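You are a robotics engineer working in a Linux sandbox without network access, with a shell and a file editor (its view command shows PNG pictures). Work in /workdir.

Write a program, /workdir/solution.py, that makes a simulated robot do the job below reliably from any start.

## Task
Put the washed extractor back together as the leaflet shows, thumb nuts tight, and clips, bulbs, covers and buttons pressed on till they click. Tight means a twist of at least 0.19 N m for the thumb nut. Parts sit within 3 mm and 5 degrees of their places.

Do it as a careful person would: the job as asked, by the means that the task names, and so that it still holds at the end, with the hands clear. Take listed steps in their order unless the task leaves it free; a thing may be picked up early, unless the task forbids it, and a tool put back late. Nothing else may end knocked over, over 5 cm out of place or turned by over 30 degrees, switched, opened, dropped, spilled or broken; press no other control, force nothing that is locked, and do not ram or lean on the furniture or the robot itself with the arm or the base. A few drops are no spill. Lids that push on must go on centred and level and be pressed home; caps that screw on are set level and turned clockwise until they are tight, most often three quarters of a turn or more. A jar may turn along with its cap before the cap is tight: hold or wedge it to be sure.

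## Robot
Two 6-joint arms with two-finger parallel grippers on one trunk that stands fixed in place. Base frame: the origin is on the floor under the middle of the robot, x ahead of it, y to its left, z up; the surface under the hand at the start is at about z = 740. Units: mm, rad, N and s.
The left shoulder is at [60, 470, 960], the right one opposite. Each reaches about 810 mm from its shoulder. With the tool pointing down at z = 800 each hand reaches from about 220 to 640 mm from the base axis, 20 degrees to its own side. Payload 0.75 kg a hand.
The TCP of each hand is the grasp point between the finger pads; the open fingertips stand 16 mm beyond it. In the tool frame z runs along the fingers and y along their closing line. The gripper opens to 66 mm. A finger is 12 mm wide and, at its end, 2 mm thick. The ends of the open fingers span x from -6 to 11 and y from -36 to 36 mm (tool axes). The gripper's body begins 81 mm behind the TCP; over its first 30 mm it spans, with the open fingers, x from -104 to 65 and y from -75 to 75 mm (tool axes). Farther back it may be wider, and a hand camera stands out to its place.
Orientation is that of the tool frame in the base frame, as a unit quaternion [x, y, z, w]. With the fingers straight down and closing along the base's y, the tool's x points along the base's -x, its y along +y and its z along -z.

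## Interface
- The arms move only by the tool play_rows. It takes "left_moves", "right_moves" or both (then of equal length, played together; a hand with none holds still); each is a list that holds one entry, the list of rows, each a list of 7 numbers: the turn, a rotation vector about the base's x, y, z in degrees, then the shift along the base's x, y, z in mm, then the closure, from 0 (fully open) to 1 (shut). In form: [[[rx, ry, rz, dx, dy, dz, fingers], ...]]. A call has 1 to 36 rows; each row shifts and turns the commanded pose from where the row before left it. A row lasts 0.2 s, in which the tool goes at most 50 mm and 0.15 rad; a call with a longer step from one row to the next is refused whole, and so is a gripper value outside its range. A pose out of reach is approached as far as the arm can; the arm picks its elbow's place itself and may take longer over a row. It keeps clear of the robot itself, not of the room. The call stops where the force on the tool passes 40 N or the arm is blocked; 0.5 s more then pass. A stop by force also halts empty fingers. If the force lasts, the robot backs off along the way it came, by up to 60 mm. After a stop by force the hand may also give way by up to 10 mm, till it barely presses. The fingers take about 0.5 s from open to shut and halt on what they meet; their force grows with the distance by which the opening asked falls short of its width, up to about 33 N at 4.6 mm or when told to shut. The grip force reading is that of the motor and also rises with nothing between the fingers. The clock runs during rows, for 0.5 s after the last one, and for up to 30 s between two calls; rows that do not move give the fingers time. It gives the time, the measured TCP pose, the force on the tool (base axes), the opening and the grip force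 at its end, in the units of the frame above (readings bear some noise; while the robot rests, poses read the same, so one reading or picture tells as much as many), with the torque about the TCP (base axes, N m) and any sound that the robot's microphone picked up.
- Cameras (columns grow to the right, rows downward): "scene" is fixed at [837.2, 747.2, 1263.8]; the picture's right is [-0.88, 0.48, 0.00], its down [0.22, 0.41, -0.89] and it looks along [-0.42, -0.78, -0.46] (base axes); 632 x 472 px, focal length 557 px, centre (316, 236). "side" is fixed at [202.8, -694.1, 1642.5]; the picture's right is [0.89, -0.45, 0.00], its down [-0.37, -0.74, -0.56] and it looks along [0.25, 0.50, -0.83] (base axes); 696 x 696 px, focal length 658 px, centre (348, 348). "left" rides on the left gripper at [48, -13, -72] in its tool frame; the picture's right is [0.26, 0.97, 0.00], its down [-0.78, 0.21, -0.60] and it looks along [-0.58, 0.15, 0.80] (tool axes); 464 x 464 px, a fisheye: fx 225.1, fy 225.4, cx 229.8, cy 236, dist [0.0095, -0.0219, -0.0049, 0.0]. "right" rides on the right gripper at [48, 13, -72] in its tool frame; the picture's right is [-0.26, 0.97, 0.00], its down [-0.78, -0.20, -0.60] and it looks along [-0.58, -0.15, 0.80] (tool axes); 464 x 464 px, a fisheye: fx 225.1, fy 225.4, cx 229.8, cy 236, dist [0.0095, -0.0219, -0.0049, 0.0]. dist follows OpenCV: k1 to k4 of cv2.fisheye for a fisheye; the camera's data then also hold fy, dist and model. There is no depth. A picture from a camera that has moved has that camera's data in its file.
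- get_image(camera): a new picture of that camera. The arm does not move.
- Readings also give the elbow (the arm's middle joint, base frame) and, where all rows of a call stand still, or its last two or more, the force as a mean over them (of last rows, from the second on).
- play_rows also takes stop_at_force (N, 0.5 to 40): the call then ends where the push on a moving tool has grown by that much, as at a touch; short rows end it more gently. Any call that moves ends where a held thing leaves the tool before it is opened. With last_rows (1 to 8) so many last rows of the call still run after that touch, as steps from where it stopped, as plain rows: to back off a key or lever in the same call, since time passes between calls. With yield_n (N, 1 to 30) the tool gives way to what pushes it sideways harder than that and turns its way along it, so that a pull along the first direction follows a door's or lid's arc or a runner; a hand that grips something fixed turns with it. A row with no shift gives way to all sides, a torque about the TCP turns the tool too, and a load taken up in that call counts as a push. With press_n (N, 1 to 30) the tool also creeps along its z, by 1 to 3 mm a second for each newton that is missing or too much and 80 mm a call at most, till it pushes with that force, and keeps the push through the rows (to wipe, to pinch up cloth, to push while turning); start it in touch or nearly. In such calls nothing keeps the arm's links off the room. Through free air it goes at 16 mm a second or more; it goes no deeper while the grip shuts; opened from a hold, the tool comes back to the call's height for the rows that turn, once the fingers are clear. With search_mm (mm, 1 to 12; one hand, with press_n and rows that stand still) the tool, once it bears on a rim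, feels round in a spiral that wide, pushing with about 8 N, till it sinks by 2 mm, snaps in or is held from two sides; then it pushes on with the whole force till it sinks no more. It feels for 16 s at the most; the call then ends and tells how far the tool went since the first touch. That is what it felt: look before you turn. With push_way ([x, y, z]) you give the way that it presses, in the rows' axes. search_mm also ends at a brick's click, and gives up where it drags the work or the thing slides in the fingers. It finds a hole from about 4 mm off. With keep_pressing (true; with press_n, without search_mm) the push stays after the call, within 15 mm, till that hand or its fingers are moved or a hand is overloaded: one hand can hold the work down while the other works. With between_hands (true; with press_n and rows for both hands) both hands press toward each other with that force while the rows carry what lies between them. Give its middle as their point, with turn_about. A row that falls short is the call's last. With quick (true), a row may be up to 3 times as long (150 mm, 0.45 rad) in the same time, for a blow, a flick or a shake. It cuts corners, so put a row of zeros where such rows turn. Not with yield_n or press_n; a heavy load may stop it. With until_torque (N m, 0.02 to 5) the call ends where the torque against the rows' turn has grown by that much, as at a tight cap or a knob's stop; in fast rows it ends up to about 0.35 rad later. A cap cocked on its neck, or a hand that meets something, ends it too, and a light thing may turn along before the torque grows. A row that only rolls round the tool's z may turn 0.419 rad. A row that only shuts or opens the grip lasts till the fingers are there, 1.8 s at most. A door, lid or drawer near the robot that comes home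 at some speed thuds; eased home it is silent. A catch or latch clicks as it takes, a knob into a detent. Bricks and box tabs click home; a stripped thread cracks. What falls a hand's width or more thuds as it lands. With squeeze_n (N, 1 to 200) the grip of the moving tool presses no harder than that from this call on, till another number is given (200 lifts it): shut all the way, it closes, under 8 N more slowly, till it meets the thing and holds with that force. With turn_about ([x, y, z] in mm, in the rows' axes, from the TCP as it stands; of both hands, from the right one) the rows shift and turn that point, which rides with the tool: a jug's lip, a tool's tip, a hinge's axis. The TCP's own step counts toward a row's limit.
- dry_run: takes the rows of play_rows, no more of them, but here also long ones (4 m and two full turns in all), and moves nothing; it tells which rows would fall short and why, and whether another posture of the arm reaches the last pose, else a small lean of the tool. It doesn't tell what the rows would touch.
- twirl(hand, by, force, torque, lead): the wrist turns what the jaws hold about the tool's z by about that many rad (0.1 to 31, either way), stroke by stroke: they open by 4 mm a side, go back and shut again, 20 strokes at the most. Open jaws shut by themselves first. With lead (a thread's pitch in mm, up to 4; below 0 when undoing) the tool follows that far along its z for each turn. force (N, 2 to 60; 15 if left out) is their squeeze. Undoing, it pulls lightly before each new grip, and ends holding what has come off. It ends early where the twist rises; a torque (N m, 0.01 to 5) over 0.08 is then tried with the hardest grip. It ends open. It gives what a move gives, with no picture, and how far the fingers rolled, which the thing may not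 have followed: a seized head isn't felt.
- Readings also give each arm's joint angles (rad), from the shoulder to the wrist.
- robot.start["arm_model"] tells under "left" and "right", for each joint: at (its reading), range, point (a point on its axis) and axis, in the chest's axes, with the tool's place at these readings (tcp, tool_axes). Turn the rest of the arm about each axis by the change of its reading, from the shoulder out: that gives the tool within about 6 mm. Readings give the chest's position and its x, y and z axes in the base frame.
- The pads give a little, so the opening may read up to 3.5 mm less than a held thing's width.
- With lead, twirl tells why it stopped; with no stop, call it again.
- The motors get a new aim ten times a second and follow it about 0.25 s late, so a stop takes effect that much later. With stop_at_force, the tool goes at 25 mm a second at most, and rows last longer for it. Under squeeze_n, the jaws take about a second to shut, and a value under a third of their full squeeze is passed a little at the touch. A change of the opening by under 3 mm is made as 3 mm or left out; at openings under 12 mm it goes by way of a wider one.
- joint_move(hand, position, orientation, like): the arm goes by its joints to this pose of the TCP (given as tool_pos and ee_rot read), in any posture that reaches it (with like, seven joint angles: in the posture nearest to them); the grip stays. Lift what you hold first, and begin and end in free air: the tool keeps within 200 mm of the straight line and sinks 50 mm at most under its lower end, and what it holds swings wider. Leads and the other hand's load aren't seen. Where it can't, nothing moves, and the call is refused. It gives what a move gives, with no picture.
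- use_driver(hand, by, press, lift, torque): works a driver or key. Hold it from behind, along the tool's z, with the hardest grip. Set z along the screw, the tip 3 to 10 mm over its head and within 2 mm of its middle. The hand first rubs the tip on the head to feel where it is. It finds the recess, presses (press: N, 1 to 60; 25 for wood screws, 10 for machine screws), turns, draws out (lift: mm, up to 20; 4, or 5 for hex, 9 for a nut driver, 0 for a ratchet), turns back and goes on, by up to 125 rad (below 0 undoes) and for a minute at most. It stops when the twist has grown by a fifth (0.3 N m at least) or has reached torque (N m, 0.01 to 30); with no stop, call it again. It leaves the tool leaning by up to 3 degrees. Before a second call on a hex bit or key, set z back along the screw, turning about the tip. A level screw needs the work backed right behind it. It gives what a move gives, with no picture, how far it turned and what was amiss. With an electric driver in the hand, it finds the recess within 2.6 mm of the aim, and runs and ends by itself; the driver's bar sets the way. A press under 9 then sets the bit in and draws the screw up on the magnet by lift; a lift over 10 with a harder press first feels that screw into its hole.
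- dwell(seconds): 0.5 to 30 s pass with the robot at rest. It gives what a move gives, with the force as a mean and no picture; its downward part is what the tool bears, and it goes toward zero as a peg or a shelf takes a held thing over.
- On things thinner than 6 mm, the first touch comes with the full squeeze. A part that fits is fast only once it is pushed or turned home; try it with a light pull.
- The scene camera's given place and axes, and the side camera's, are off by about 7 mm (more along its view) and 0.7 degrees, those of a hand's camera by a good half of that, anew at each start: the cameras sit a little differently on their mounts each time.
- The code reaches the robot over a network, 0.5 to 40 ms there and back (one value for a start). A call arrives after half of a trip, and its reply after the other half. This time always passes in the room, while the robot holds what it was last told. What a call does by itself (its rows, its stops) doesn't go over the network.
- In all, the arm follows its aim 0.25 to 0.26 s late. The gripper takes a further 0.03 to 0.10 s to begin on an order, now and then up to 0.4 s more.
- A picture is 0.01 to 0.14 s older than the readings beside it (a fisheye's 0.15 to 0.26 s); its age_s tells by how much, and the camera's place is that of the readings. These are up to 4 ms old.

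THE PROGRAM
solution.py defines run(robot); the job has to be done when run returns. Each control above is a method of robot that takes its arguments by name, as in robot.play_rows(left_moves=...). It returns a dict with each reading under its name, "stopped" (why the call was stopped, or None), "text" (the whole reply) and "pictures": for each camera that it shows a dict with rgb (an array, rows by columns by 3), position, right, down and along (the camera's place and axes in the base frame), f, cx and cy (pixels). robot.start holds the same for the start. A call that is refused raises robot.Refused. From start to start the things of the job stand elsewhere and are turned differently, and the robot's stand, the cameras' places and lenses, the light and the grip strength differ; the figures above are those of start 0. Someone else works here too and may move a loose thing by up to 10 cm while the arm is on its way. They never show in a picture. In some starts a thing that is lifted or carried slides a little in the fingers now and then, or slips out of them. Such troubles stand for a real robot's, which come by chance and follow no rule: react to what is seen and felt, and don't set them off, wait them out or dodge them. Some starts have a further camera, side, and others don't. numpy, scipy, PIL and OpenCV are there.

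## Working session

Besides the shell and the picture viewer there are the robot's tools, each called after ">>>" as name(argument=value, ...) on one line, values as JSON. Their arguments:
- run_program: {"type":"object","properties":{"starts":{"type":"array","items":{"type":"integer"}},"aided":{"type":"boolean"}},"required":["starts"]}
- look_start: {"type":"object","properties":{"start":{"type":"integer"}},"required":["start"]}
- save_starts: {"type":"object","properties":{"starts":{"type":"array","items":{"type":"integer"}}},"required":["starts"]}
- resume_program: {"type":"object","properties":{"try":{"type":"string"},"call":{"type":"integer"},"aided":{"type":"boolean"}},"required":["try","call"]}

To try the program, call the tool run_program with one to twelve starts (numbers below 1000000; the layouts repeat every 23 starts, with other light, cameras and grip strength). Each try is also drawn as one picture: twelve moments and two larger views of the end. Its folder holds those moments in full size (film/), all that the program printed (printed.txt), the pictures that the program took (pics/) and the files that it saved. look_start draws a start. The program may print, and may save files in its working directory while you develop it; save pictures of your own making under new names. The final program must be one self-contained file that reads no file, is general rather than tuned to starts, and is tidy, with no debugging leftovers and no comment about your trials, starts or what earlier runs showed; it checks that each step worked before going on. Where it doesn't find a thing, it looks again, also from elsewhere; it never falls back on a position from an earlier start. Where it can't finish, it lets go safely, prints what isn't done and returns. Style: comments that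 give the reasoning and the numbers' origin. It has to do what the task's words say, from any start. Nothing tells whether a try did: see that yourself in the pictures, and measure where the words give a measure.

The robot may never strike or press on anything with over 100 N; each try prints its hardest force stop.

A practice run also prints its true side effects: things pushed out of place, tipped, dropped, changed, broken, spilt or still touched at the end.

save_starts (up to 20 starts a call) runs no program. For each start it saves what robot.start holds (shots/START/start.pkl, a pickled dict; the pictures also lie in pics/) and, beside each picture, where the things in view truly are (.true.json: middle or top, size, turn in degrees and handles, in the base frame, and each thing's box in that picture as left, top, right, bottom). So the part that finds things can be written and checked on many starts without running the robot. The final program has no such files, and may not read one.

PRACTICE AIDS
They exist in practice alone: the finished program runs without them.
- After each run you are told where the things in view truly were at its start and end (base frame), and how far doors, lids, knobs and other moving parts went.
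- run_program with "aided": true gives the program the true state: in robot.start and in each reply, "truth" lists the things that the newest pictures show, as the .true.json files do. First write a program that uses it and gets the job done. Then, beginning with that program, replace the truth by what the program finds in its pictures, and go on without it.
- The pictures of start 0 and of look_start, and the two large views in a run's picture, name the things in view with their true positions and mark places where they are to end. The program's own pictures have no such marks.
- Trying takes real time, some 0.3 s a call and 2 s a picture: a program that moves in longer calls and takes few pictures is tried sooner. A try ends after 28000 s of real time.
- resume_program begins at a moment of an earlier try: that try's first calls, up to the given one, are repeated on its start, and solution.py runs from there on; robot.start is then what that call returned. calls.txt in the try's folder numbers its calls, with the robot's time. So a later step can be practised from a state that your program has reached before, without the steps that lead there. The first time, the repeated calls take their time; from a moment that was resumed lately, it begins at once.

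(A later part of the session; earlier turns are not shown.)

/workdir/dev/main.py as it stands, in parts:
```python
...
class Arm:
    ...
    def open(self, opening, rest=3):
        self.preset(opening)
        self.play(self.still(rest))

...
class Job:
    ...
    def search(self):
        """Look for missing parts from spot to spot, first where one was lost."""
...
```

View /workdir/v/m1.png

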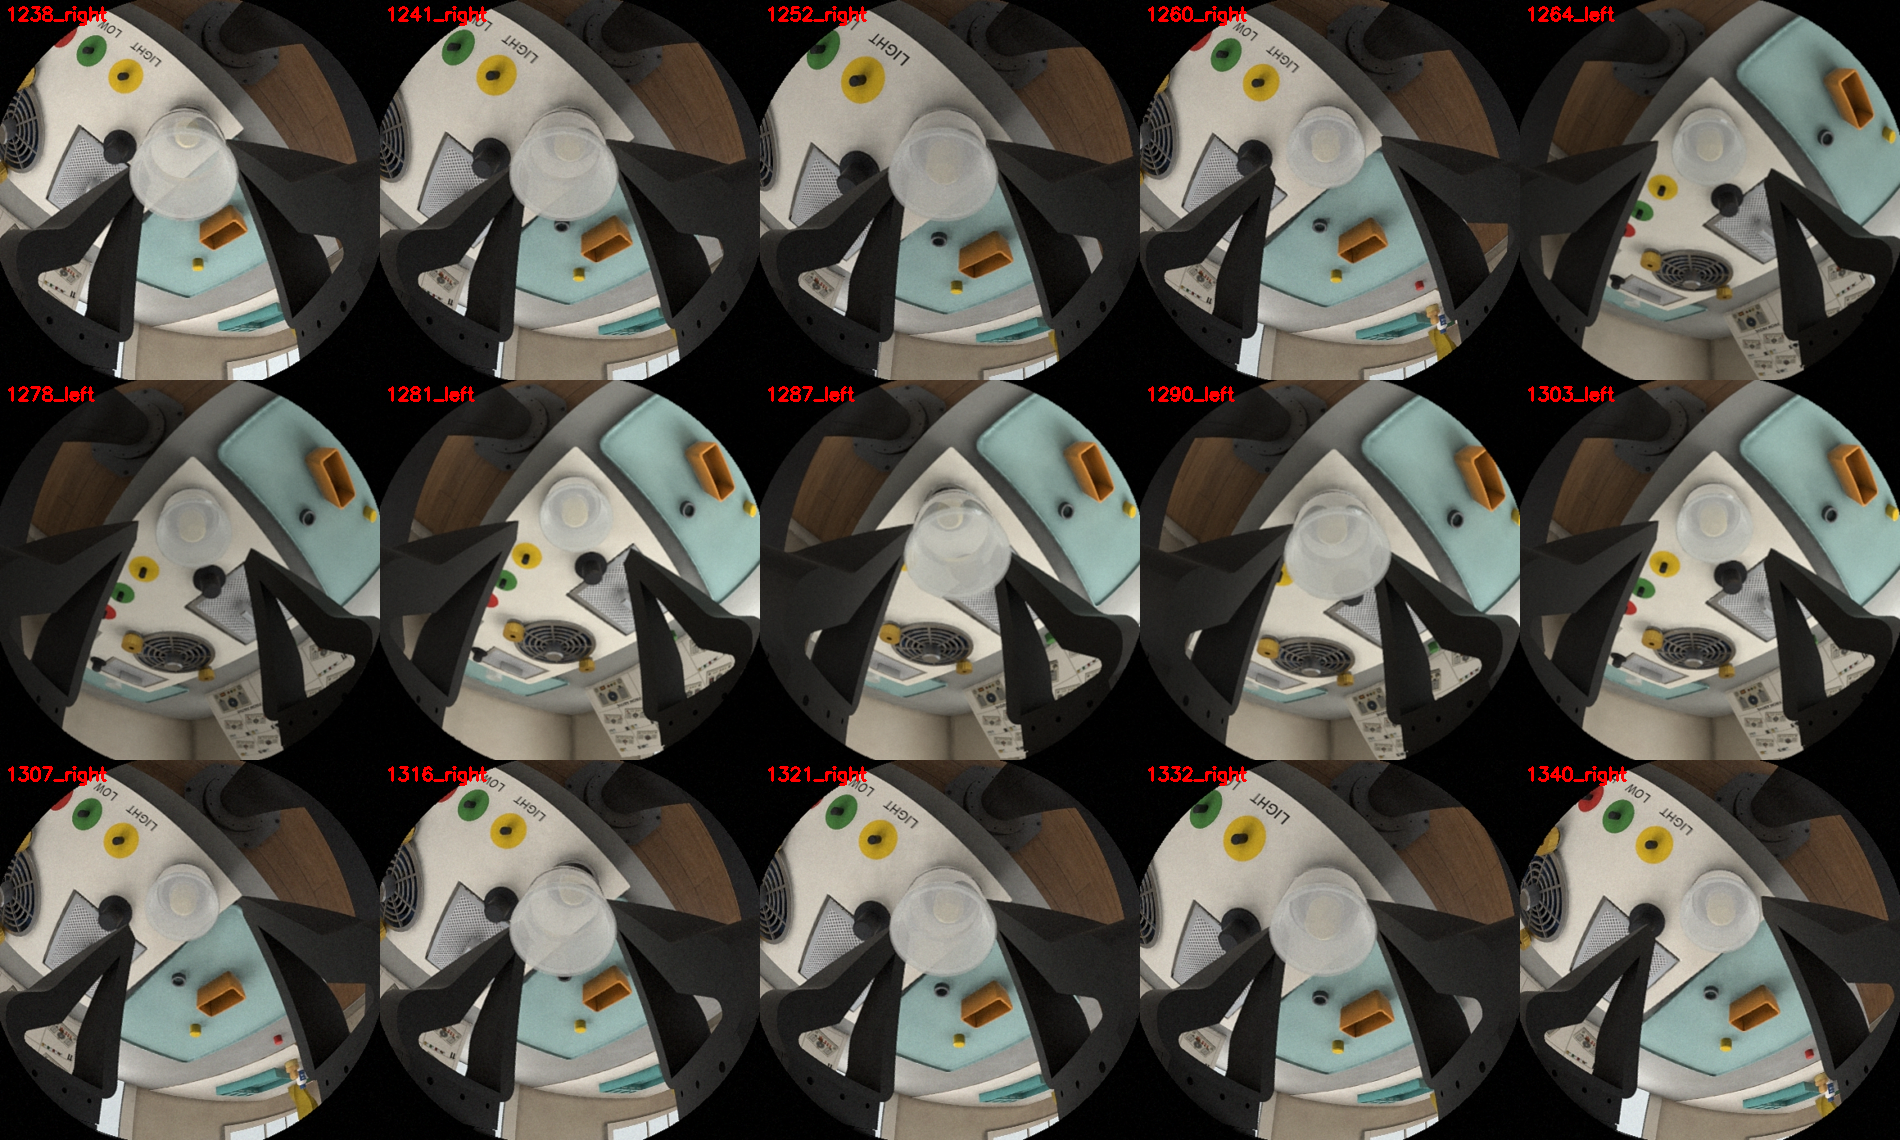

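View /workdir/v/m2.png

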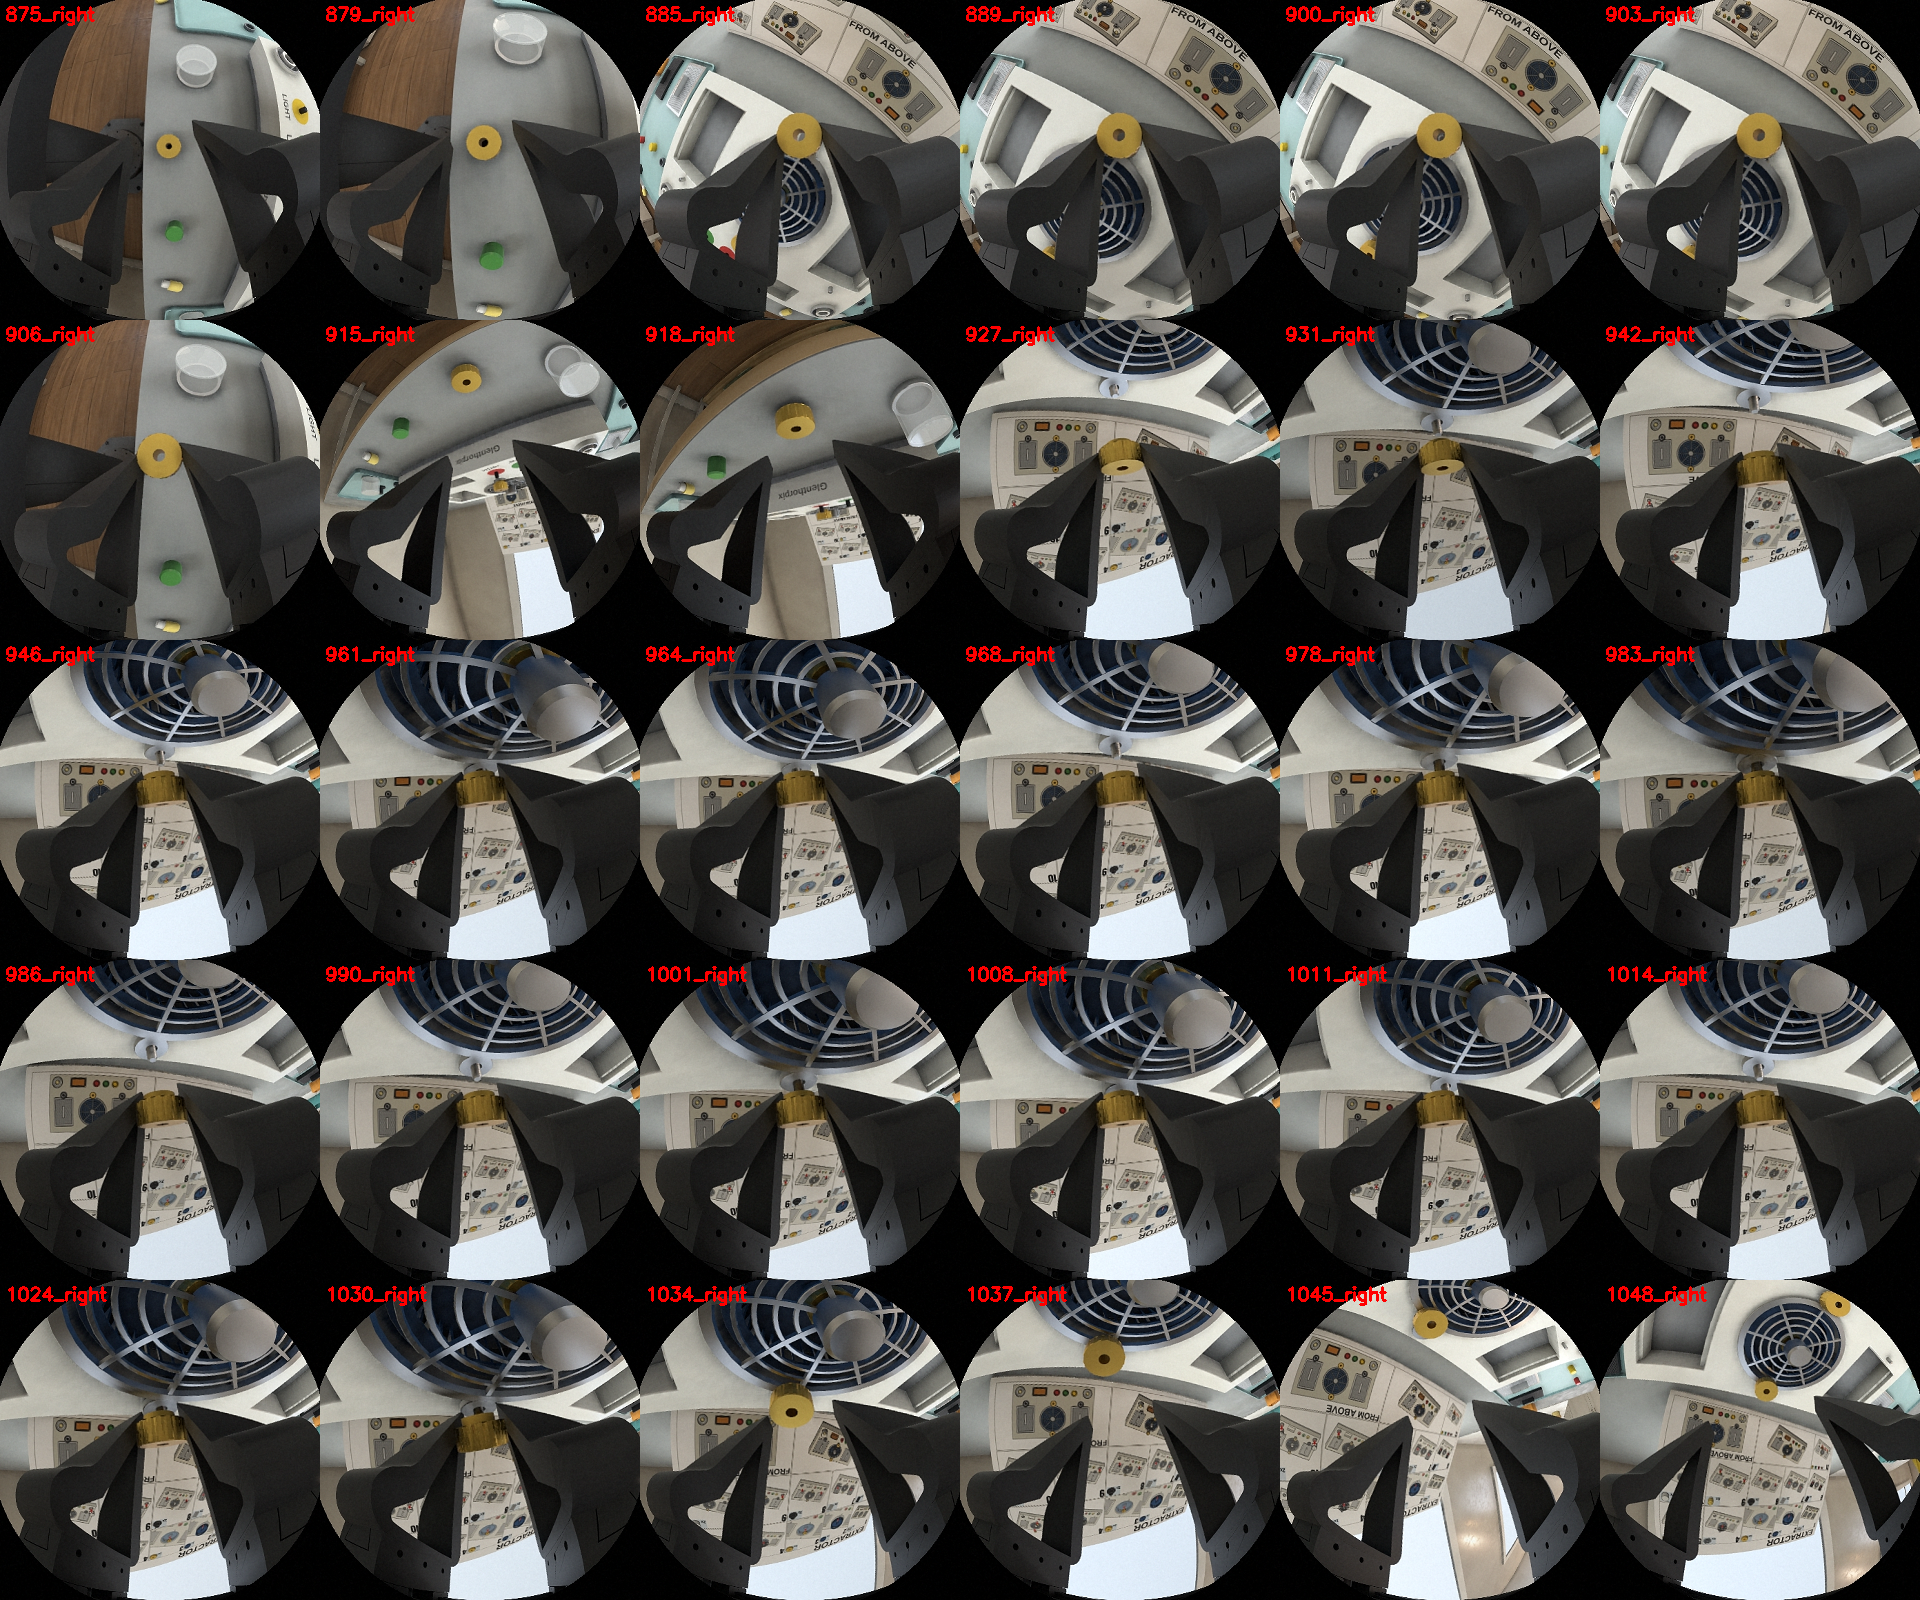

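```bash
cd /workdir && cat src/75_steps.py src/30_body.py src/35_parts.py
```

```text
# ----------------------------------------------------------------------------------------------
# The leaflet's steps
# ----------------------------------------------------------------------------------------------

class Seat:
    """Where a part belongs in the body's frame, and the heights of its foot: it meets what guides
    it at `mouth`, its own weight takes it down to `rest`, and it ends at `depth`. A part that is
    well guided may be let go higher by one of the `lifts`."""

    def __init__(self, kind, place, mouth, rest, depth=None, lifts=(0,)):
        self.kind, self.place, self.mouth, self.rest, self.lifts = kind, np.array(place), mouth, rest, lifts
        self.depth = rest if depth is None else depth
        self.slop = max(2.5, 0.25 * (mouth - rest))  # from so much higher it can only drop home

    def at(self, z):
        return pose(p=(*self.place, z))


GUARD_SEAT = Seat(GUARD, FAN, 14, 0)
STEPS = [[Seat(IMPELLER, FAN, 0, -36, lifts=(0, 8, 16))],
         [Seat(NUT, FAN, -6, -12.5, -18.5)],
         [GUARD_SEAT],
         [Seat(NUT, stud, 14, 9, 3) for stud in STUDS],
         [Seat(CHARCOAL, well, 0, -32.5, lifts=(0, 10, 20)) for well in WELLS],
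         [Seat(GREASE, well, 0, -7) for well in WELLS],
         [Seat(CLIP, peg, 11, 1, 0) for peg in PEGS],
         [Seat(BULB, socket, 9, 1, 0) for socket in SOCKETS],
         [Seat(COVER, socket, 6, 1, 0) for socket in SOCKETS],
         [Seat(CUP, POCKET, 0, -18)],
         *([Seat(BUTTONS[colour], disc, 11, 1, 0)] for colour, disc in DISCS.items())]
CLICKING = (CLIP, BULB, COVER, *BUTTONS.values())


# ----------------------------------------------------------------------------------------------
# The extractor's body, measured in the hand cameras' pictures. Its frame: x along the long side,
# y toward the back (away from the buttons), z = 0 in the top face.
# ----------------------------------------------------------------------------------------------

TABLE = 740.0
BODY_HEIGHT = 52.3
BODY_HALF = (179.5, 112.7)
FAN = (0.0, 32.3)
WELLS = [(-120.0, 32.3), (120.0, 32.3)]
POCKET = (62.1, -82.8)
STUDS = [(0.0, -32.7), (0.0, 97.3)]
PEGS = [(-120.0, -32.7), (120.0, -32.7)]
SOCKETS = [(-148.0, -81.0), (148.0, -81.0)]
DISCS = {"red": (-11.8, -79.9), "green": (-49.8, -79.9), "yellow": (-87.9, -79.9)}
OPENINGS = ([Cylinder(54.4, -40, 0, *FAN), Box(31.85, 18.9, -20, 0, *POCKET)] + [Box(42, 57.15, -30, 0, *w) for w in WELLS]
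            + [Cylinder(13.4, 0, 0, *d) for d in DISCS.values()])
TOP_EDGES = np.vstack([rectangle(0, 0, 0, *BODY_HALF, 5)] + [hole(o.rim(0)) for o in OPENINGS])


class Casing(Box):
    def crossing(self, P, D):
        """What lies in a well can be seen through its opening."""
        enter, leave = super().crossing(P, D)
        within = np.flatnonzero((self.beside(P) < 0) & (P[:, 2] < 0))
        if len(within):
            through = within[distance(OPENINGS, P[within] - D[within] * P[within, 2:] / D[within, 2:]) < 1e-6]
            leave[through] = enter[through]
        return enter, leave


BODY = [Casing(*BODY_HALF, -BODY_HEIGHT, 0)]


def level_grid(low, high, z, step):
    """Points on a level plane; rows go along y, columns along x."""
    x, y = np.meshgrid(np.arange(low[0], high[0], step), np.arange(low[1], high[1], step))
    return np.stack([x, y, np.full(x.shape, float(z))], -1)


def body_guesses(picture):
    """Rough poses of the body: where the picture, laid on the top face's plane, is white on the
    face and darker in its openings and round it."""
    step, z = 5.0, TABLE + BODY_HEIGHT
    grid = level_grid((0, -650), (950, 650), z, step)
    uv = picture.pixels(grid)
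    pale, free = picture.sample(picture.pale(), uv), picture.sample(picture.free, uv)
    white = np.percentile(pale[free > 0], 95)
    evidence = (np.clip((pale / white - 0.8) / 0.12, -1, 1) * free).astype(np.float32)
    window = level_grid((-240, -240), (241, 241), 0, step)
    found = []
    for yaw in np.arange(0, 360, 5) * DEG:
        P = window.reshape(-1, 3) @ rot_z(yaw)
        outside = BODY[0].beside(P)
        face = (outside < 0) & (distance(OPENINGS, P) > 0)
        template = np.where(face, 1, -1.0 * (outside < 20)).astype(np.float32).reshape(window.shape[:2])
        _, score, _, (column, row) = cv2.minMaxLoc(cv2.filter2D(evidence, -1, template, borderType=cv2.BORDER_CONSTANT))
        found.append((score, pose(rot_z(yaw), grid[row, column])))
    return [T for _, T in sorted(found, key=lambda f: -f[0])[:4]]


def fit_body(picture, guess, spread, reaches, things=()):
    """Fit the top face's edges. White spreads over a darker neighbour by about 0.28 px."""
    pale = picture.pale()
    return Fit(picture, guess, lambda T: [(TOP_EDGES[picture.unhidden(apply(T, TOP_EDGES[:, :3]), things)], pale)],
               reaches, guess, spread, bleed=0.28)


def colour_cast(pictures, body):
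    """The colour that the white top face takes on, where it isn't overexposed."""
    spots = level_grid((-170, -105), (170, 105), 0, 8).reshape(-1, 3)
    spots = apply(body, spots[distance(OPENINGS, spots) > 6])
    seen = np.vstack([p.sample(p.raw, p.pixels(spots[p.sees(spots)])) for p in pictures]).astype(np.float32)
    seen = seen[(seen.max(1) < 250) & (seen.min(1) > 120)]
    return np.median(seen / seen.mean(1, keepdims=True), 0) if len(seen) > 20 else np.ones(3, np.float32)


def search_body(picture, guesses, things=()):
    """The best fit from guesses that may be a few centimetres and degrees off."""
    best = None
    for guess in guesses:
        for shift in ((0, 0, 0), (0, 0, 15), (0, 0, -15), (12, 12, 0), (-12, 12, 0), (12, -12, 0), (-12, -12, 0)):
            fit = fit_body(picture, shifted(guess, shift), [30] * 3 + [0.1] * 3, (14, 10, 7, 5, 3, 2, 2), things)
            if best is None or fit.support * fit.count > best.support * best.count:
                best = fit
            if best.support > 0.8 and best.count > 150:
                return best
    return best


# ----------------------------------------------------------------------------------------------
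# The loose parts. Sizes are measured in the hand cameras' pictures; a part's origin is the middle
# of its foot.
# ----------------------------------------------------------------------------------------------

TRAY_FLOOR = 4.0
# Tones: mixes of red, green and blue in which a part is lighter than what lies round it. Those
# that sum to zero are blind to shadows.
YELLOWISH, REDDISH, GREENISH, BLUISH, TEAL = (1, 0, -1), (1, -1, 0), (-0.5, 1, -0.5), (0, -1, 1), (-1, 0.5, 0.5)
DARK, LIGHT, GREYISH = (-0.33, -0.33, -0.33), (1, 0, 0), (1, -0.5, 0)


class Kind:
    """solids: its shape; marks: edges on its upper side; face: points where it has its colour
    (red, green and blue in shares of 300); contrast: its tone against the table or a tray, in
    log units; period: the turn after which it looks the same, 0 if it is round."""

    def __init__(self, name, solids, marks, face, colour, tone, contrast, period=0.0, plain=()):
        self.name, self.solids, self.marks, self.face = name, [*solids, *plain], marks, face[:, :3]
        self.colour, self.tone, self.contrast, self.period = np.array(colour), tone, contrast, period
        self.toned, self.plain = solids, plain  # the plain solids have another colour
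        self.rims = np.vstack([s.rim(z) for s in self.solids for z in (s.low, s.high)])
        self.height, self.radius = self.rims[:, 2].max(), np.hypot(*self.rims[:, :2].T).max()

    def edges(self, picture, things=(), toned=True):
        """For a Fit: the outline, in the part's tone or in any change of colour, and the marks."""
        def in_view(T):
            eye = apply(inverse(T), picture.pose[:3, 3])
            groups = [(outline(self.toned, self.plain, eye), self.tone if toned else None)]
            groups += [(outline(self.plain, self.toned, eye), None)] if self.plain else []
            groups += [(marks[marks[:, 2] < eye[2] - 15], tone) for marks, tone in self.marks]
            return [(E[picture.unhidden(apply(T, E[:, :3]), things)], tone) for E, tone in groups if len(E)]

        return in_view

    def evidence(self, picture, edges, T, shifts):
        """For each shift of the part at T: how many of its edge samples show their contrast, and
        how many are in view."""
        shown = count = np.zeros(len(shifts))
        for samples, tone in edges(T):
            strength, free = picture.strengths(T, samples, shifts, tone, self.contrast)
            shown, count = shown + (free * strength).sum(1), count + free.sum(1)
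        return shown, count

    def locate(self, picture, edges, guesses, shifts, fit, odds=None):
        """The best fit from the places where the edges show best; edge fitting alone would catch
        on a mesh or a tray's rim. `fit` refines a pose; `odds` tells how much support an unlikely
        one has to have beyond the others."""
        def score(T, shifts=np.zeros((1, 3))):
            shown, count = self.evidence(picture, edges, T, shifts)
            return shown - (0.35 + (odds(T) if odds else 0)) * count

        scores = [score(T, shifts) for T in guesses]
        fits = [fit(shifted(guesses[i], shifts[scores[i].argmax()])) for i in np.argsort([-s.max() for s in scores])[:3]]
        return max(fits, key=lambda f: score(f.pose)[0] + 0.5 * f.support * f.count)

    def clearness(self, picture, edges, fit):
        """From 0 to 1: how well a fit's edges lie on those of the picture, and show their
        contrast. A mesh frays a third of them."""
        shown, count = self.evidence(picture, edges, fit.pose, np.zeros((1, 3)))
        frayed = any(tone is MESH for _, tone in self.marks)
        return float(min(1, fit.support * min(1, shown[0] / max(0.85 * count[0], 1)) * (1.45 if frayed else 1)))

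    def likeness(self, picture, T, things=()):
        """From 0 to 1: how well the colour fits."""
        spots = apply(T, self.face)
        spots = spots[picture.sees(spots, things)]
        if len(spots) < 3:
            return 0.0
        colour = np.median(picture.sample(picture.raw, picture.pixels(spots)), 0) / picture.cast + 1e-3
        if norm(self.colour - 100) < 10 and (colour.mean() < 2.2 * picture.black) != (self.tone is DARK):
            return 0.0  # black parts are up to 1.7 times as light as the fingers, grey ones 2.8 times or more
        allowed = 7 + 0.2 * norm(self.colour - 100)
        return float(np.exp(-0.5 * (norm(300 * colour / colour.sum() - self.colour) / allowed) ** 2))


def button(name, colour, tone, contrast):
    return Kind(name + " button", [Cylinder(10, 0, 18)], [(circle(0, 0, 18, 10), None)], circle(0, 0, 18, 4), colour, tone, contrast)


EARS = [(0, -65), (0, 65)]
SPOKES = np.vstack([line(rot_z(a) @ (20, side, 3), rot_z(a) @ (50, side, 3)) for a in np.arange(8) * 45 * DEG for side in (-1.3, 1.3)])
IMPELLER = Kind("impeller", [Cylinder(50, 0, 28)], [(np.vstack([circle(0, 0, 28, 41, 5), circle(0, 0, 18, 11), circle(0, 0, 18, 3.2)]), None)],
                circle(0, 0, 28, 45), (63, 93, 143), BLUISH, 0.3)
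GUARD = Kind("guard", [Cylinder(57, 0, 3), Cylinder(10, 3, 20)] + [Cylinder(11, 0, 3, *e) for e in EARS],
             [(np.vstack([circle(0, 0, 20, 10)] + [circle(*e, 3, 3.4) for e in EARS]), None)], circle(0, 0, 20, 5), (101, 100, 99), REDDISH, 0.12, np.pi)
CHARCOAL = Kind("charcoal filter", [Box(34, 55, 0, 8), Box(4, 19.5, 8, 23)], [(rectangle(0, 0, 8, 29.3, 50.5), MESH)], rectangle(0, 0, 8, 22, 42), (97, 98, 105), DARK, 0.7, np.pi)
GREASE = Kind("grease filter", [Box(40, 55, 0, 5), Box(4, 22, 5, 22)], [(rectangle(0, 0, 5, 34.7, 49.9), MESH)], rectangle(0, 0, 5, 26, 42), (97, 99, 104), GREYISH, 0.15, np.pi)
CUP = Kind("grease cup", [Box(30.2, 17.1, 27, 30.5, corner=6.5), Box(28.3, 16.7, 0, 27, corner=6.5)],
           [(hole(Box(27.4, 14.1, 0, 0, corner=2.5).rim(31.8)), LIGHT)], rectangle(0, 0, 30, 27, 14), (150, 100, 50), YELLOWISH, 0.6, np.pi)
NUT = Kind("thumb nut", [Cylinder(12.4, 3.5, 15), Cylinder(7.5, 0, 3.5)], [(hole(circle(0, 0, 15, 3.15)), LIGHT), (circle(0, 0, 15, 12.4), None)], circle(0, 0, 15, 7.5), (134, 112, 54), YELLOWISH, 0.6)
CLIP = Kind("clip", [Cylinder(14.5, 0, 2.5), Cylinder(7.8, 2.5, 19)], [], circle(0, 0, 19, 4), (97, 98, 105), DARK, 0.6)
BULB = Kind("bulb", [Cylinder(8.1, 9.4, 24.3), Cylinder(6.7, 24.3, 26.6), Cylinder(5.2, 26.6, 28.8)], [(circle(0, 0, 28.8, 5), None)],
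            np.vstack([circle(0, 0, z, 3) for z in (15, 21)]), (122, 112, 66), YELLOWISH, 0.4, plain=[Cylinder(6.1, 0, 9.4)])
COVER = Kind("lamp cover", [Cylinder(21.5, 0, 35)], [(circle(0, 0, 35, 21.5), None)], circle(0, 0, 35, 12), (96, 100, 104), LIGHT, 0.25)
BUTTONS = {"red": button("red", (182, 61, 57), REDDISH, 0.7), "green": button("green", (82, 141, 77), GREENISH, 0.35),
           "yellow": button("yellow", (145, 123, 33), YELLOWISH, 0.9)}
PALE = (GUARD, GREASE, COVER, *BUTTONS.values())  # their tone doesn't tell them from the body
COUNTS = {IMPELLER: 1, GUARD: 1, CHARCOAL: 2, GREASE: 2, CUP: 1, NUT: 3, CLIP: 2, BULB: 2, COVER: 2, **{b: 1 for b in BUTTONS.values()}}


def aligned(kind, T, like):
    """Of the poses in which the part looks as at T, the one turned most nearly like another."""
    D = T[:3, :3].T @ like[:3, :3]
    spin = np.arctan2(D[1, 0] - D[0, 1], D[0, 0] + D[1, 1])
    return T @ pose(rot_z(spin - wrap(spin, kind.period) if kind.period else spin))


class Sighting:
    def __init__(self, kind, T, merit):
        self.kind, self.pose, self.merit = kind, T, merit

    @property
    def middle(self):
        return apply(self.pose, (0, 0, self.kind.height / 2))


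def is_lying(T):
    return bool(abs(T[2, 2]) < 0.5)


def lying(kind, middle, yaw, floor):
    """A round part on its side, its top toward yaw; its x points down."""
    R = rot_z(yaw) @ rot_y(np.pi / 2)
    return pose(R, np.array([*middle[:2], floor + kind.radius]) - R[:, 2] * kind.height / 2)


def floor_under(picture, middle, radius):
    """The trays are teal; the table is grey."""
    ring = circle(middle[0], middle[1], TABLE, radius + 4)[:, :3]
    colour = picture.sample(picture.raw, picture.pixels(ring[picture.sees(ring)])) / picture.cast
    return TABLE + TRAY_FLOOR * (len(colour) > 0 and np.mean(colour[:, 1] > 1.11 * colour[:, 0]) > 0.4)


class PlanView:
    """A picture laid on a level plane a little over the table, in logs of its colours."""
    STEP = 2.5

    def __init__(self, picture, height, around, span, things):
        self.grid = level_grid(around[:2] - span, around[:2] + span, TABLE + height, self.STEP)
        uv = picture.pixels(self.grid)
        self.logs = np.log(picture.sample(picture.raw, uv) / picture.cast + 15)
        self.free = picture.sample(picture.free, uv).astype(np.float32)
        for solids, T in things:
            back = inverse(T)
            self.free.flat[hidden(solids, apply(back, self.grid.reshape(-1, 3)), apply(back, picture.pose[:3, 3]))] = 0

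    def blobs(self, kind, mix):
        """Places and turns at which a band just inside the part's footprint is lighter in a mix
        of the colours than a band just outside."""
        skip = 2 if kind.radius > 40 else 1
        tone, free = (self.logs @ np.array(mix, np.float32))[::skip, ::skip], self.free[::skip, ::skip].copy()
        best, turn = np.zeros_like(tone), np.zeros_like(tone)
        for yaw, bands in footprints(kind, skip * self.STEP):
            means = []
            for band in bands:
                total, share = (cv2.filter2D(a, -1, band, borderType=cv2.BORDER_CONSTANT) for a in (tone * free, free))
                means.append(np.where(share > 0.5, total / np.maximum(share, 0.5), np.nan))
            score = np.nan_to_num(means[0] - means[1]) / kind.contrast
            best, turn = np.maximum(best, score), np.where(score > best, yaw, turn)
        peaks = np.argwhere((best > 0.45) & (best == cv2.dilate(best, np.ones((9, 9)))))
        return [(self.grid[skip * i, skip * j], turn[i, j]) for i, j in sorted(peaks, key=lambda ij: -best[tuple(ij)])[:6]]


@functools.cache
def footprints(kind, step):
    half, out = step * np.ceil((kind.radius + 9) / step), []
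    window = level_grid((-half, -half), (half + 1, half + 1), 0, step)
    for yaw in np.arange(0, kind.period + 1e-3, 10 * DEG)[:18]:
        off = np.min([s.beside(window.reshape(-1, 3) @ rot_z(yaw)) for s in kind.solids], 0).reshape(window.shape[:2])
        out.append((yaw, [(band / band.sum()).astype(np.float32) for band in ((off < -1) & (off > -7), (off > 3) & (off < 9))]))
    return out


def spread_out(span, step, first, second):
    """Shifts on a round grid in the plane of two directions."""
    a, b = np.mgrid[-span:span + 0.01:step, -span:span + 0.01:step].reshape(2, -1, 1)
    return (a * first + b * second)[np.hypot(a, b)[:, 0] <= span]


def fit_resting(picture, kind, guess, things, span=0.0, turns=(0,), leeway=1.0):
    """Fit a part that rests on a level surface, whose height is known to a millimetre or two. It
    may lie so many mm from the guess, turned by about one of these degrees. Where the part is
    expected, its colour gets some leeway."""
    spins, edges, middle = kind.period > 0 or is_lying(guess), kind.edges(picture, things, kind is not GUARD), apply(guess, (0, 0, kind.height / 2))
    spread = [10, 10, 1.2, 0.3 * DEG, 0.3 * DEG, (20 if spins else 0.1) * DEG]

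    def fit(T):
        return Fit(picture, T, edges, (4, 3, 2) if span else (7, 4, 3, 2), T, spread, doubt=0.3)

    guesses = [turned(guess, rot_z(a * DEG), middle) for a in (turns if spins else (0,))]
    best = kind.locate(picture, edges, guesses, spread_out(span, 1.5, *np.eye(3)[:2]), fit) if span else fit(guess)
    in_view = picture.sees(apply(best.pose, kind.rims[:, :3]), things).mean()
    return Sighting(kind, best.pose, kind.clearness(picture, edges, best) * min(1, leeway * kind.likeness(picture, best.pose, things)) * min(1, 1.3 * in_view))


def guard_spin(picture, T, things):
    """By how much the guard is turned about its axis against T; the pads let it spin on its round
    knob. From near by, its spokes help the ears to tell."""
    def edges(S):
        return GUARD.edges(picture, things, False)(S) + [(SPOKES[picture.unhidden(apply(S, SPOKES[:, :3]), [(GUARD.solids[1:2], S), *things])], None)]

    def fit(S):
        return Fit(picture, S, edges, (4, 3, 2, 2), S, [2, 2, 2, 2 * DEG, 2 * DEG, 3 * DEG], doubt=0.3)

    spins = [T @ pose(rot_z(a * DEG)) for a in range(-30, 31, 2)]
    return gap(T, GUARD.locate(picture, edges, spins, spread_out(3, 1, *T[:3, :2].T), fit, lambda S: 0.1 * abs(gap(T, S)[5])).pose)[5]


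def fit_held(picture, kind, guess, pad, body, pushed):
    """Fit a part between the pads. It can slide there and pivot about their closing line, but
    hardly move otherwise; it is taken to have stayed as it was unless the picture says it hasn't.
    A small part pivots only when it is pushed, and its outline tells only a wide angle."""
    things = [(BODY, body)]
    if kind is CHARCOAL:  # a dark well's rim and ledge look just like its outline
        picture = picture.without([apply(body, rectangle(*well, z, half, 57.15)[:, :3]) for well in WELLS for z, half in ((0, 42), (-7, 36))])
    edges, axes, wide = kind.edges(picture, things, kind not in PALE), picture.tool[:3, :3], kind.radius > 25

    def fit(T, slide=3.0, pivot=4.0 if wide else 1.0):
        return Fit(picture, T, edges, (4, 3, 2, 2), T, [slide, 0.7, slide, 0.7 * DEG, pivot * DEG, 1.2 * DEG], axes, doubt=0.3)

    def odds(T):
        return 5 * norm(gap(guess, T)[3:]) / kind.radius

    if kind is GUARD:
        guess = guess @ pose(rot_z(guard_spin(picture, guess, things)))
    still = fit(guess, 1.0, 2.5 if wide else 1.0)
    if still.support > 0.88:
        return still
    angles = range(-48, 49, 4) if wide else [a for a in range(-48, 49, 6) if a == 0 or pushed and abs(a) > 15]
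    pivots = [turned(guess, from_rotvec(axes[:, 1] * a * DEG), pad) for a in angles]
    moved = kind.locate(picture, edges, pivots, spread_out(10.5, 1.5, axes[:, 0], axes[:, 2]), fit, odds)
    return moved if moved.support > still.support + 0.07 + odds(moved.pose) else still


def detect(picture, kinds, around, span, things):
    """The parts of these kinds that the picture shows within a span of a place, each with a merit."""
    out, plans = [], {}
    for kind in kinds:
        height = 5 if kind.solids[0].high < 10 else 18 if kind.solids[0].high >= 28 else 10
        if height not in plans:
            plans[height] = PlanView(picture, height, around, span, things)
        mixes = [kind.tone] + [LIGHT] * (kind is GUARD)  # on the grey table it differs in lightness alone
        for middle, yaw in (blob for mix in mixes for blob in plans[height].blobs(kind, mix)):
            floor = floor_under(picture, middle, kind.radius)
            upright = pose(rot_z(yaw), [*middle[:2], floor])
            if kind is BULB:  # the blob is its glass alone
                guesses = [(lying(kind, middle, 0, floor), 6, range(0, 360, 20)), (upright, 9, (0,))]
            else:  # the cup is so tall and the guard so open that their blobs tell little
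                guesses = [(upright, *{CUP: (12, range(0, 180, 12)), GUARD: (6, range(0, 180, 9))}.get(kind, (0, (0,))))]
            out += [fit_resting(picture, kind, T, things, off, turns) for T, off, turns in guesses if kind.likeness(picture, T, things) > 0.05]
    for sighting in out:  # on its side, seen from its end, a bulb looks much as if it stood
        sighting.merit *= 0.65 if sighting.kind is BULB and not is_lying(sighting.pose) else 1
    return [s for s in out if s.merit > 0.25]
```

```bash
cd /workdir && cat > /tmp/cov.py <<'E'
import glob,re,sys
for d in sorted(glob.glob('/workdir/runs/01[67]_*')+glob.glob('/workdir/runs/022_*')):
    on=False; out=[]
    for l in open(d+'/notes.txt'):
        w=l.split()
        if 'MOVE' in l: 
            on=sys.argv[1] in l and 'to=seat' in l
            if on: out.append('\n'+d[-8:].replace('start','')+' '+w[0]+' '+w[2]+' t'+re.search(r'tilts=\[\S+ (\S+)\]',l)[1])
        if not on: continue
        g=lambda k:re.search(k+r'=\[([^\]]*)\]',l)[1].split()
        if ' offered ' in l: out.append('|O '+','.join(g('at')[:2]))
        if ' lower ' in l: out.append(g('at')[2])
        if ' searched ' in l: out.append('S'+g('at')[2])
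        if ' pressed ' in l: out.append('P'+g('at')[2])
        if 'snap' in l: out.append('!')
        if ' inspect ' in l: out.append('I'+','.join(g('at')))
    print(' '.join(out),end='')
E
python3 /tmp/cov.py "lamp cover" | head -60
```

```text
_46 1452 r t-0.0 |O -0.4,-0.1 4.2 1.5 P-3.1 ! P-4.4 I-0.1,-0.6,-3.5 
_46 1478 l t0.1 |O -0.1,-0.1 3.6 -0.7 ! P-2.4 I1.1,-1.3,-3.6
_52 1341 r t-0.0 |O -0.2,-0.3 3.6 -0.4 ! P-2.1 I-0.3,-0.5,-4.1 
_52 1370 l t-0.1 |O -1.6,-0.3 5.8 0.5 ! P-1.6 I0.5,0.6,-4.7
_54 1175 r t8.1 |O -1.5,-1.8 1.1 ! P-0.6 I0.7,-1.8,-2.6 
_54 1206 r t-34.9 |O 0.1,-0.2 5.2 0.4 ! P-2.3 I0.3,-1.8,-2.6
_55 1642 r t0.1 |O -0.4,0.6 6.4 5.3 3.4 3.2 S0.2 ! P-1.9 I-0.4,-0.7,-3.2 
_55 1670 l t-0.5 |O -2.6,-2.5 4.9 -1.7 ! P-3.4 I0.9,-0.8,-3.6
_56 1028 l t0.0 |O 0.4,-0.1 4.8 0.5 ! P-1.1 I0.8,-0.5,-2.7 
_56 1056 r t0.0 |O 0.5,-0.2 4.4 0.3 ! P-0.9 I-0.4,-0.5,-3.6
_58 1504 l t0.0 |O -2.0,-1.5 5.2 -1.6 ! P-3.4 I0.4,0.5,-5.0 
_58 1534 r t-0.3 |O 0.0,0.1 4.7 0.3 ! P-3.5 I-0.8,-0.1,-5.2
_59 1708 r t-0.0 |O 0.1,0.4 5.7 5.6 5.3 5.1 4.3 S-1.3 ! P-3.3 I-1.3,-1.3,-4.3 
_59 1741 l t-0.5 |O -0.5,0.1 3.2 0.4 ! P-0.8 I0.5,0.8,-5.2
_60 1276 l t0.1 |O -0.6,-0.0 5.1 -0.1 ! P-1.4 I0.8,-1.2,-2.6 
_60 1302 r t-0.1 |O 0.2,-0.2 4.7 0.4 P-2.6 ! P-3.7 I-0.6,0.0,-4.5
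_63 1380 r t0.1 |O -0.3,-0.0 5.9 3.7 3.0 3.0 2.9 P2.9 P2.8 P2.8 I-0.1,-0.9,-0.7 I-0.3,-0.3,-2.0 ! P-0.4 I-0.5,-0.9,-3.1 
_63 1425 l t-0.0 |O 0.2,-0.8 4.5 0.2 ! P-1.8 I1.1,-1.1,-3.8
_65 1303 l t0.1 |O -0.4,0.4 5.4 5.1 4.7 -1.6 ! P-3.4 I0.7,-1.4,-2.5 
_65 1335 r t0.0 |O 1.5,-1.6 3.3 0.1 ! P-2.7 I-0.1,0.7,-4.7
_66 1771 l t0.0 |O -0.2,-0.0 5.9 1.3 ! P-2.1 I0.5,0.5,-3.8 
_66 1795 r t0.0 |O -0.0,-0.1 4.1 3.4 3.3 2.5 ! P-6.5 I-0.1,-0.2,-3.0
_68 1638 r t0.2 |O 0.3,0.2 3.0 0.6 ! P-1.2 I-0.3,-0.7,-2.9 
_68 1667 l t-0.3 |O -2.3,-1.0 5.2 2.6 2.5 -1.7 ! P-3.1 I0.7,-1.4,-2.8
_70 1428 l t0.0 |O -0.5,0.7 6.3 3.1 2.3 ! P-3.1 I0.7,-0.6,-3.3 
_70 1459 r t0.0 |O 0.3,-1.0 2.6 -0.7 ! P-1.9 I-1.1,1.2,-5.1
_71 1473 r t0.0 |O -0.2,-0.6 5.7 -0.4 ! P-2.0 I-0.2,0.7,-3.2 
_71 1501 l t0.0 |O 0.0,-0.2 4.9 2.8 -1.8 ! P-3.5 I0.6,-0.9,-3.4
_72 1109 r t0.0 |O -0.1,0.1 5.5 0.6 P-2.4 ! P-3.6 I-0.2,-0.2,-3.4 
_72 1139 l t0.0 |O 0.2,-0.0 4.8 -0.4 ! P-2.4 I1.4,-1.1,-3.6
_73 1528 r t0.1 |O 0.0,-0.3 3.6 -0.2 ! P-3.7 I-0.4,0.3,-4.6 
_73 1553 l t-0.0 |O -0.1,0.2 4.8 -0.1 ! P-1.2 I0.9,-0.9,-3.6
_74 1433 r t0.0 |O -0.4,-0.2 4.9 0.5 ! P-2.6 I-0.9,0.2,-4.7 
_74 1464 l t0.0 |O 0.1,0.2 3.6 3.1 -2.5 ! P-3.9 I-0.1,1.0,-3.7
_76 1192 r t0.0 |O -0.4,0.5 6.1 1.4 ! P-1.6 I0.1,-1.1,-3.2 
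_76 1222 r t8.0 |O -0.3,-0.3 7.2 3.1 2.4 ! P-3.4 I-0.7,-1.1,-3.0
_80 1340 l t0.0 |O 0.3,-0.2 5.8 -0.0 ! P-1.7 I0.2,2.4,-1.9 
_80 1367 r t0.0 |O -1.3,1.3 7.2 3.1 3.0 -1.5 ! P-3.4 I-0.6,1.8,-3.4
_84 1571 l t-0.1 |O 0.3,-0.8 3.1 -0.4 ! P-1.6 I0.9,-1.1,-2.8 
_84 1601 r t0.0 |O 0.4,-0.6 6.6 1.1 ! P-0.9 I-0.6,1.3,-5.7
_85 1494 r t-0.3 |O -0.0,-0.5 4.5 0.5 ! P-2.1 I-0.7,-1.4,-2.2 
_85 1518 l t-0.1 |O 0.1,0.3 3.5 -0.4 ! P-1.7 I0.8,0.5,-4.7
_87 1154 l t0.0 |O 0.2,0.3 5.3 4.1 4.0 -0.4 ! P-2.0 I0.2,2.0,-4.7 
_87 1184 r t0.0 |O -0.2,0.2 5.6 -0.5 ! P-1.8 I-0.6,0.3,-3.8
_90 1154 l t0.0 |O -0.1,-0.5 5.9 1.7 P-0.4 P-0.7 P-7.8 I0.4,-0.7,-2.7 I0.6,-1.1,-2.3 ! P-1.4 I0.8,-0.6,-3.8 
_90 1198 r t0.0 |O 0.4,0.2 4.4 3.3 1.3 ! P-2.6 I-0.6,2.2,-5.1
_91 1328 l t-0.2 |O -0.4,0.4 2.7 0.7 ! P-2.1 I1.7,-1.0,-4.2 
_91 1356 r t-0.2 |O 0.1,0.0 7.5 5.0 |O 0.0,0.7 6.4 4.4 4.3 3.3 2.9 ! P-9.2 I-0.4,-1.3,-2.1
111 1203 r t-0.1 |O -0.5,0.1 4.8 3.9 3.2 2.8 2.4 P1.7 P1.6 P1.6 I-0.9,1.4,-1.6 I-0.6,1.2,-1.3 P0.2 P-0.0 P-0.2 I-0.5,-0.1,-2.5 I-0.6,-0.7,-1.6 |O 0.1,-0.1 4.0 2.6 -1.7 ! P-3.1 I-0.3,-0.4,-4.1 
111 1269 r t-0.1 |O -0.4,-0.0 5.3 5.2 4.5 |O -0.3,-0.6 4.3 4.0 3.1 2.7 1.7 ! P-2.6 I-0.5,-1.3,-3.1
112 1699 l t0.0 |O 0.3,-0.0 4.9 -0.5 ! P-2.3 I0.3,2.5,-8.2 
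112 1723 r t0.0 |O -0.8,-0.0 6.0 2.7 -1.2 ! P-2.9 I-0.3,1.5,-2.3
```

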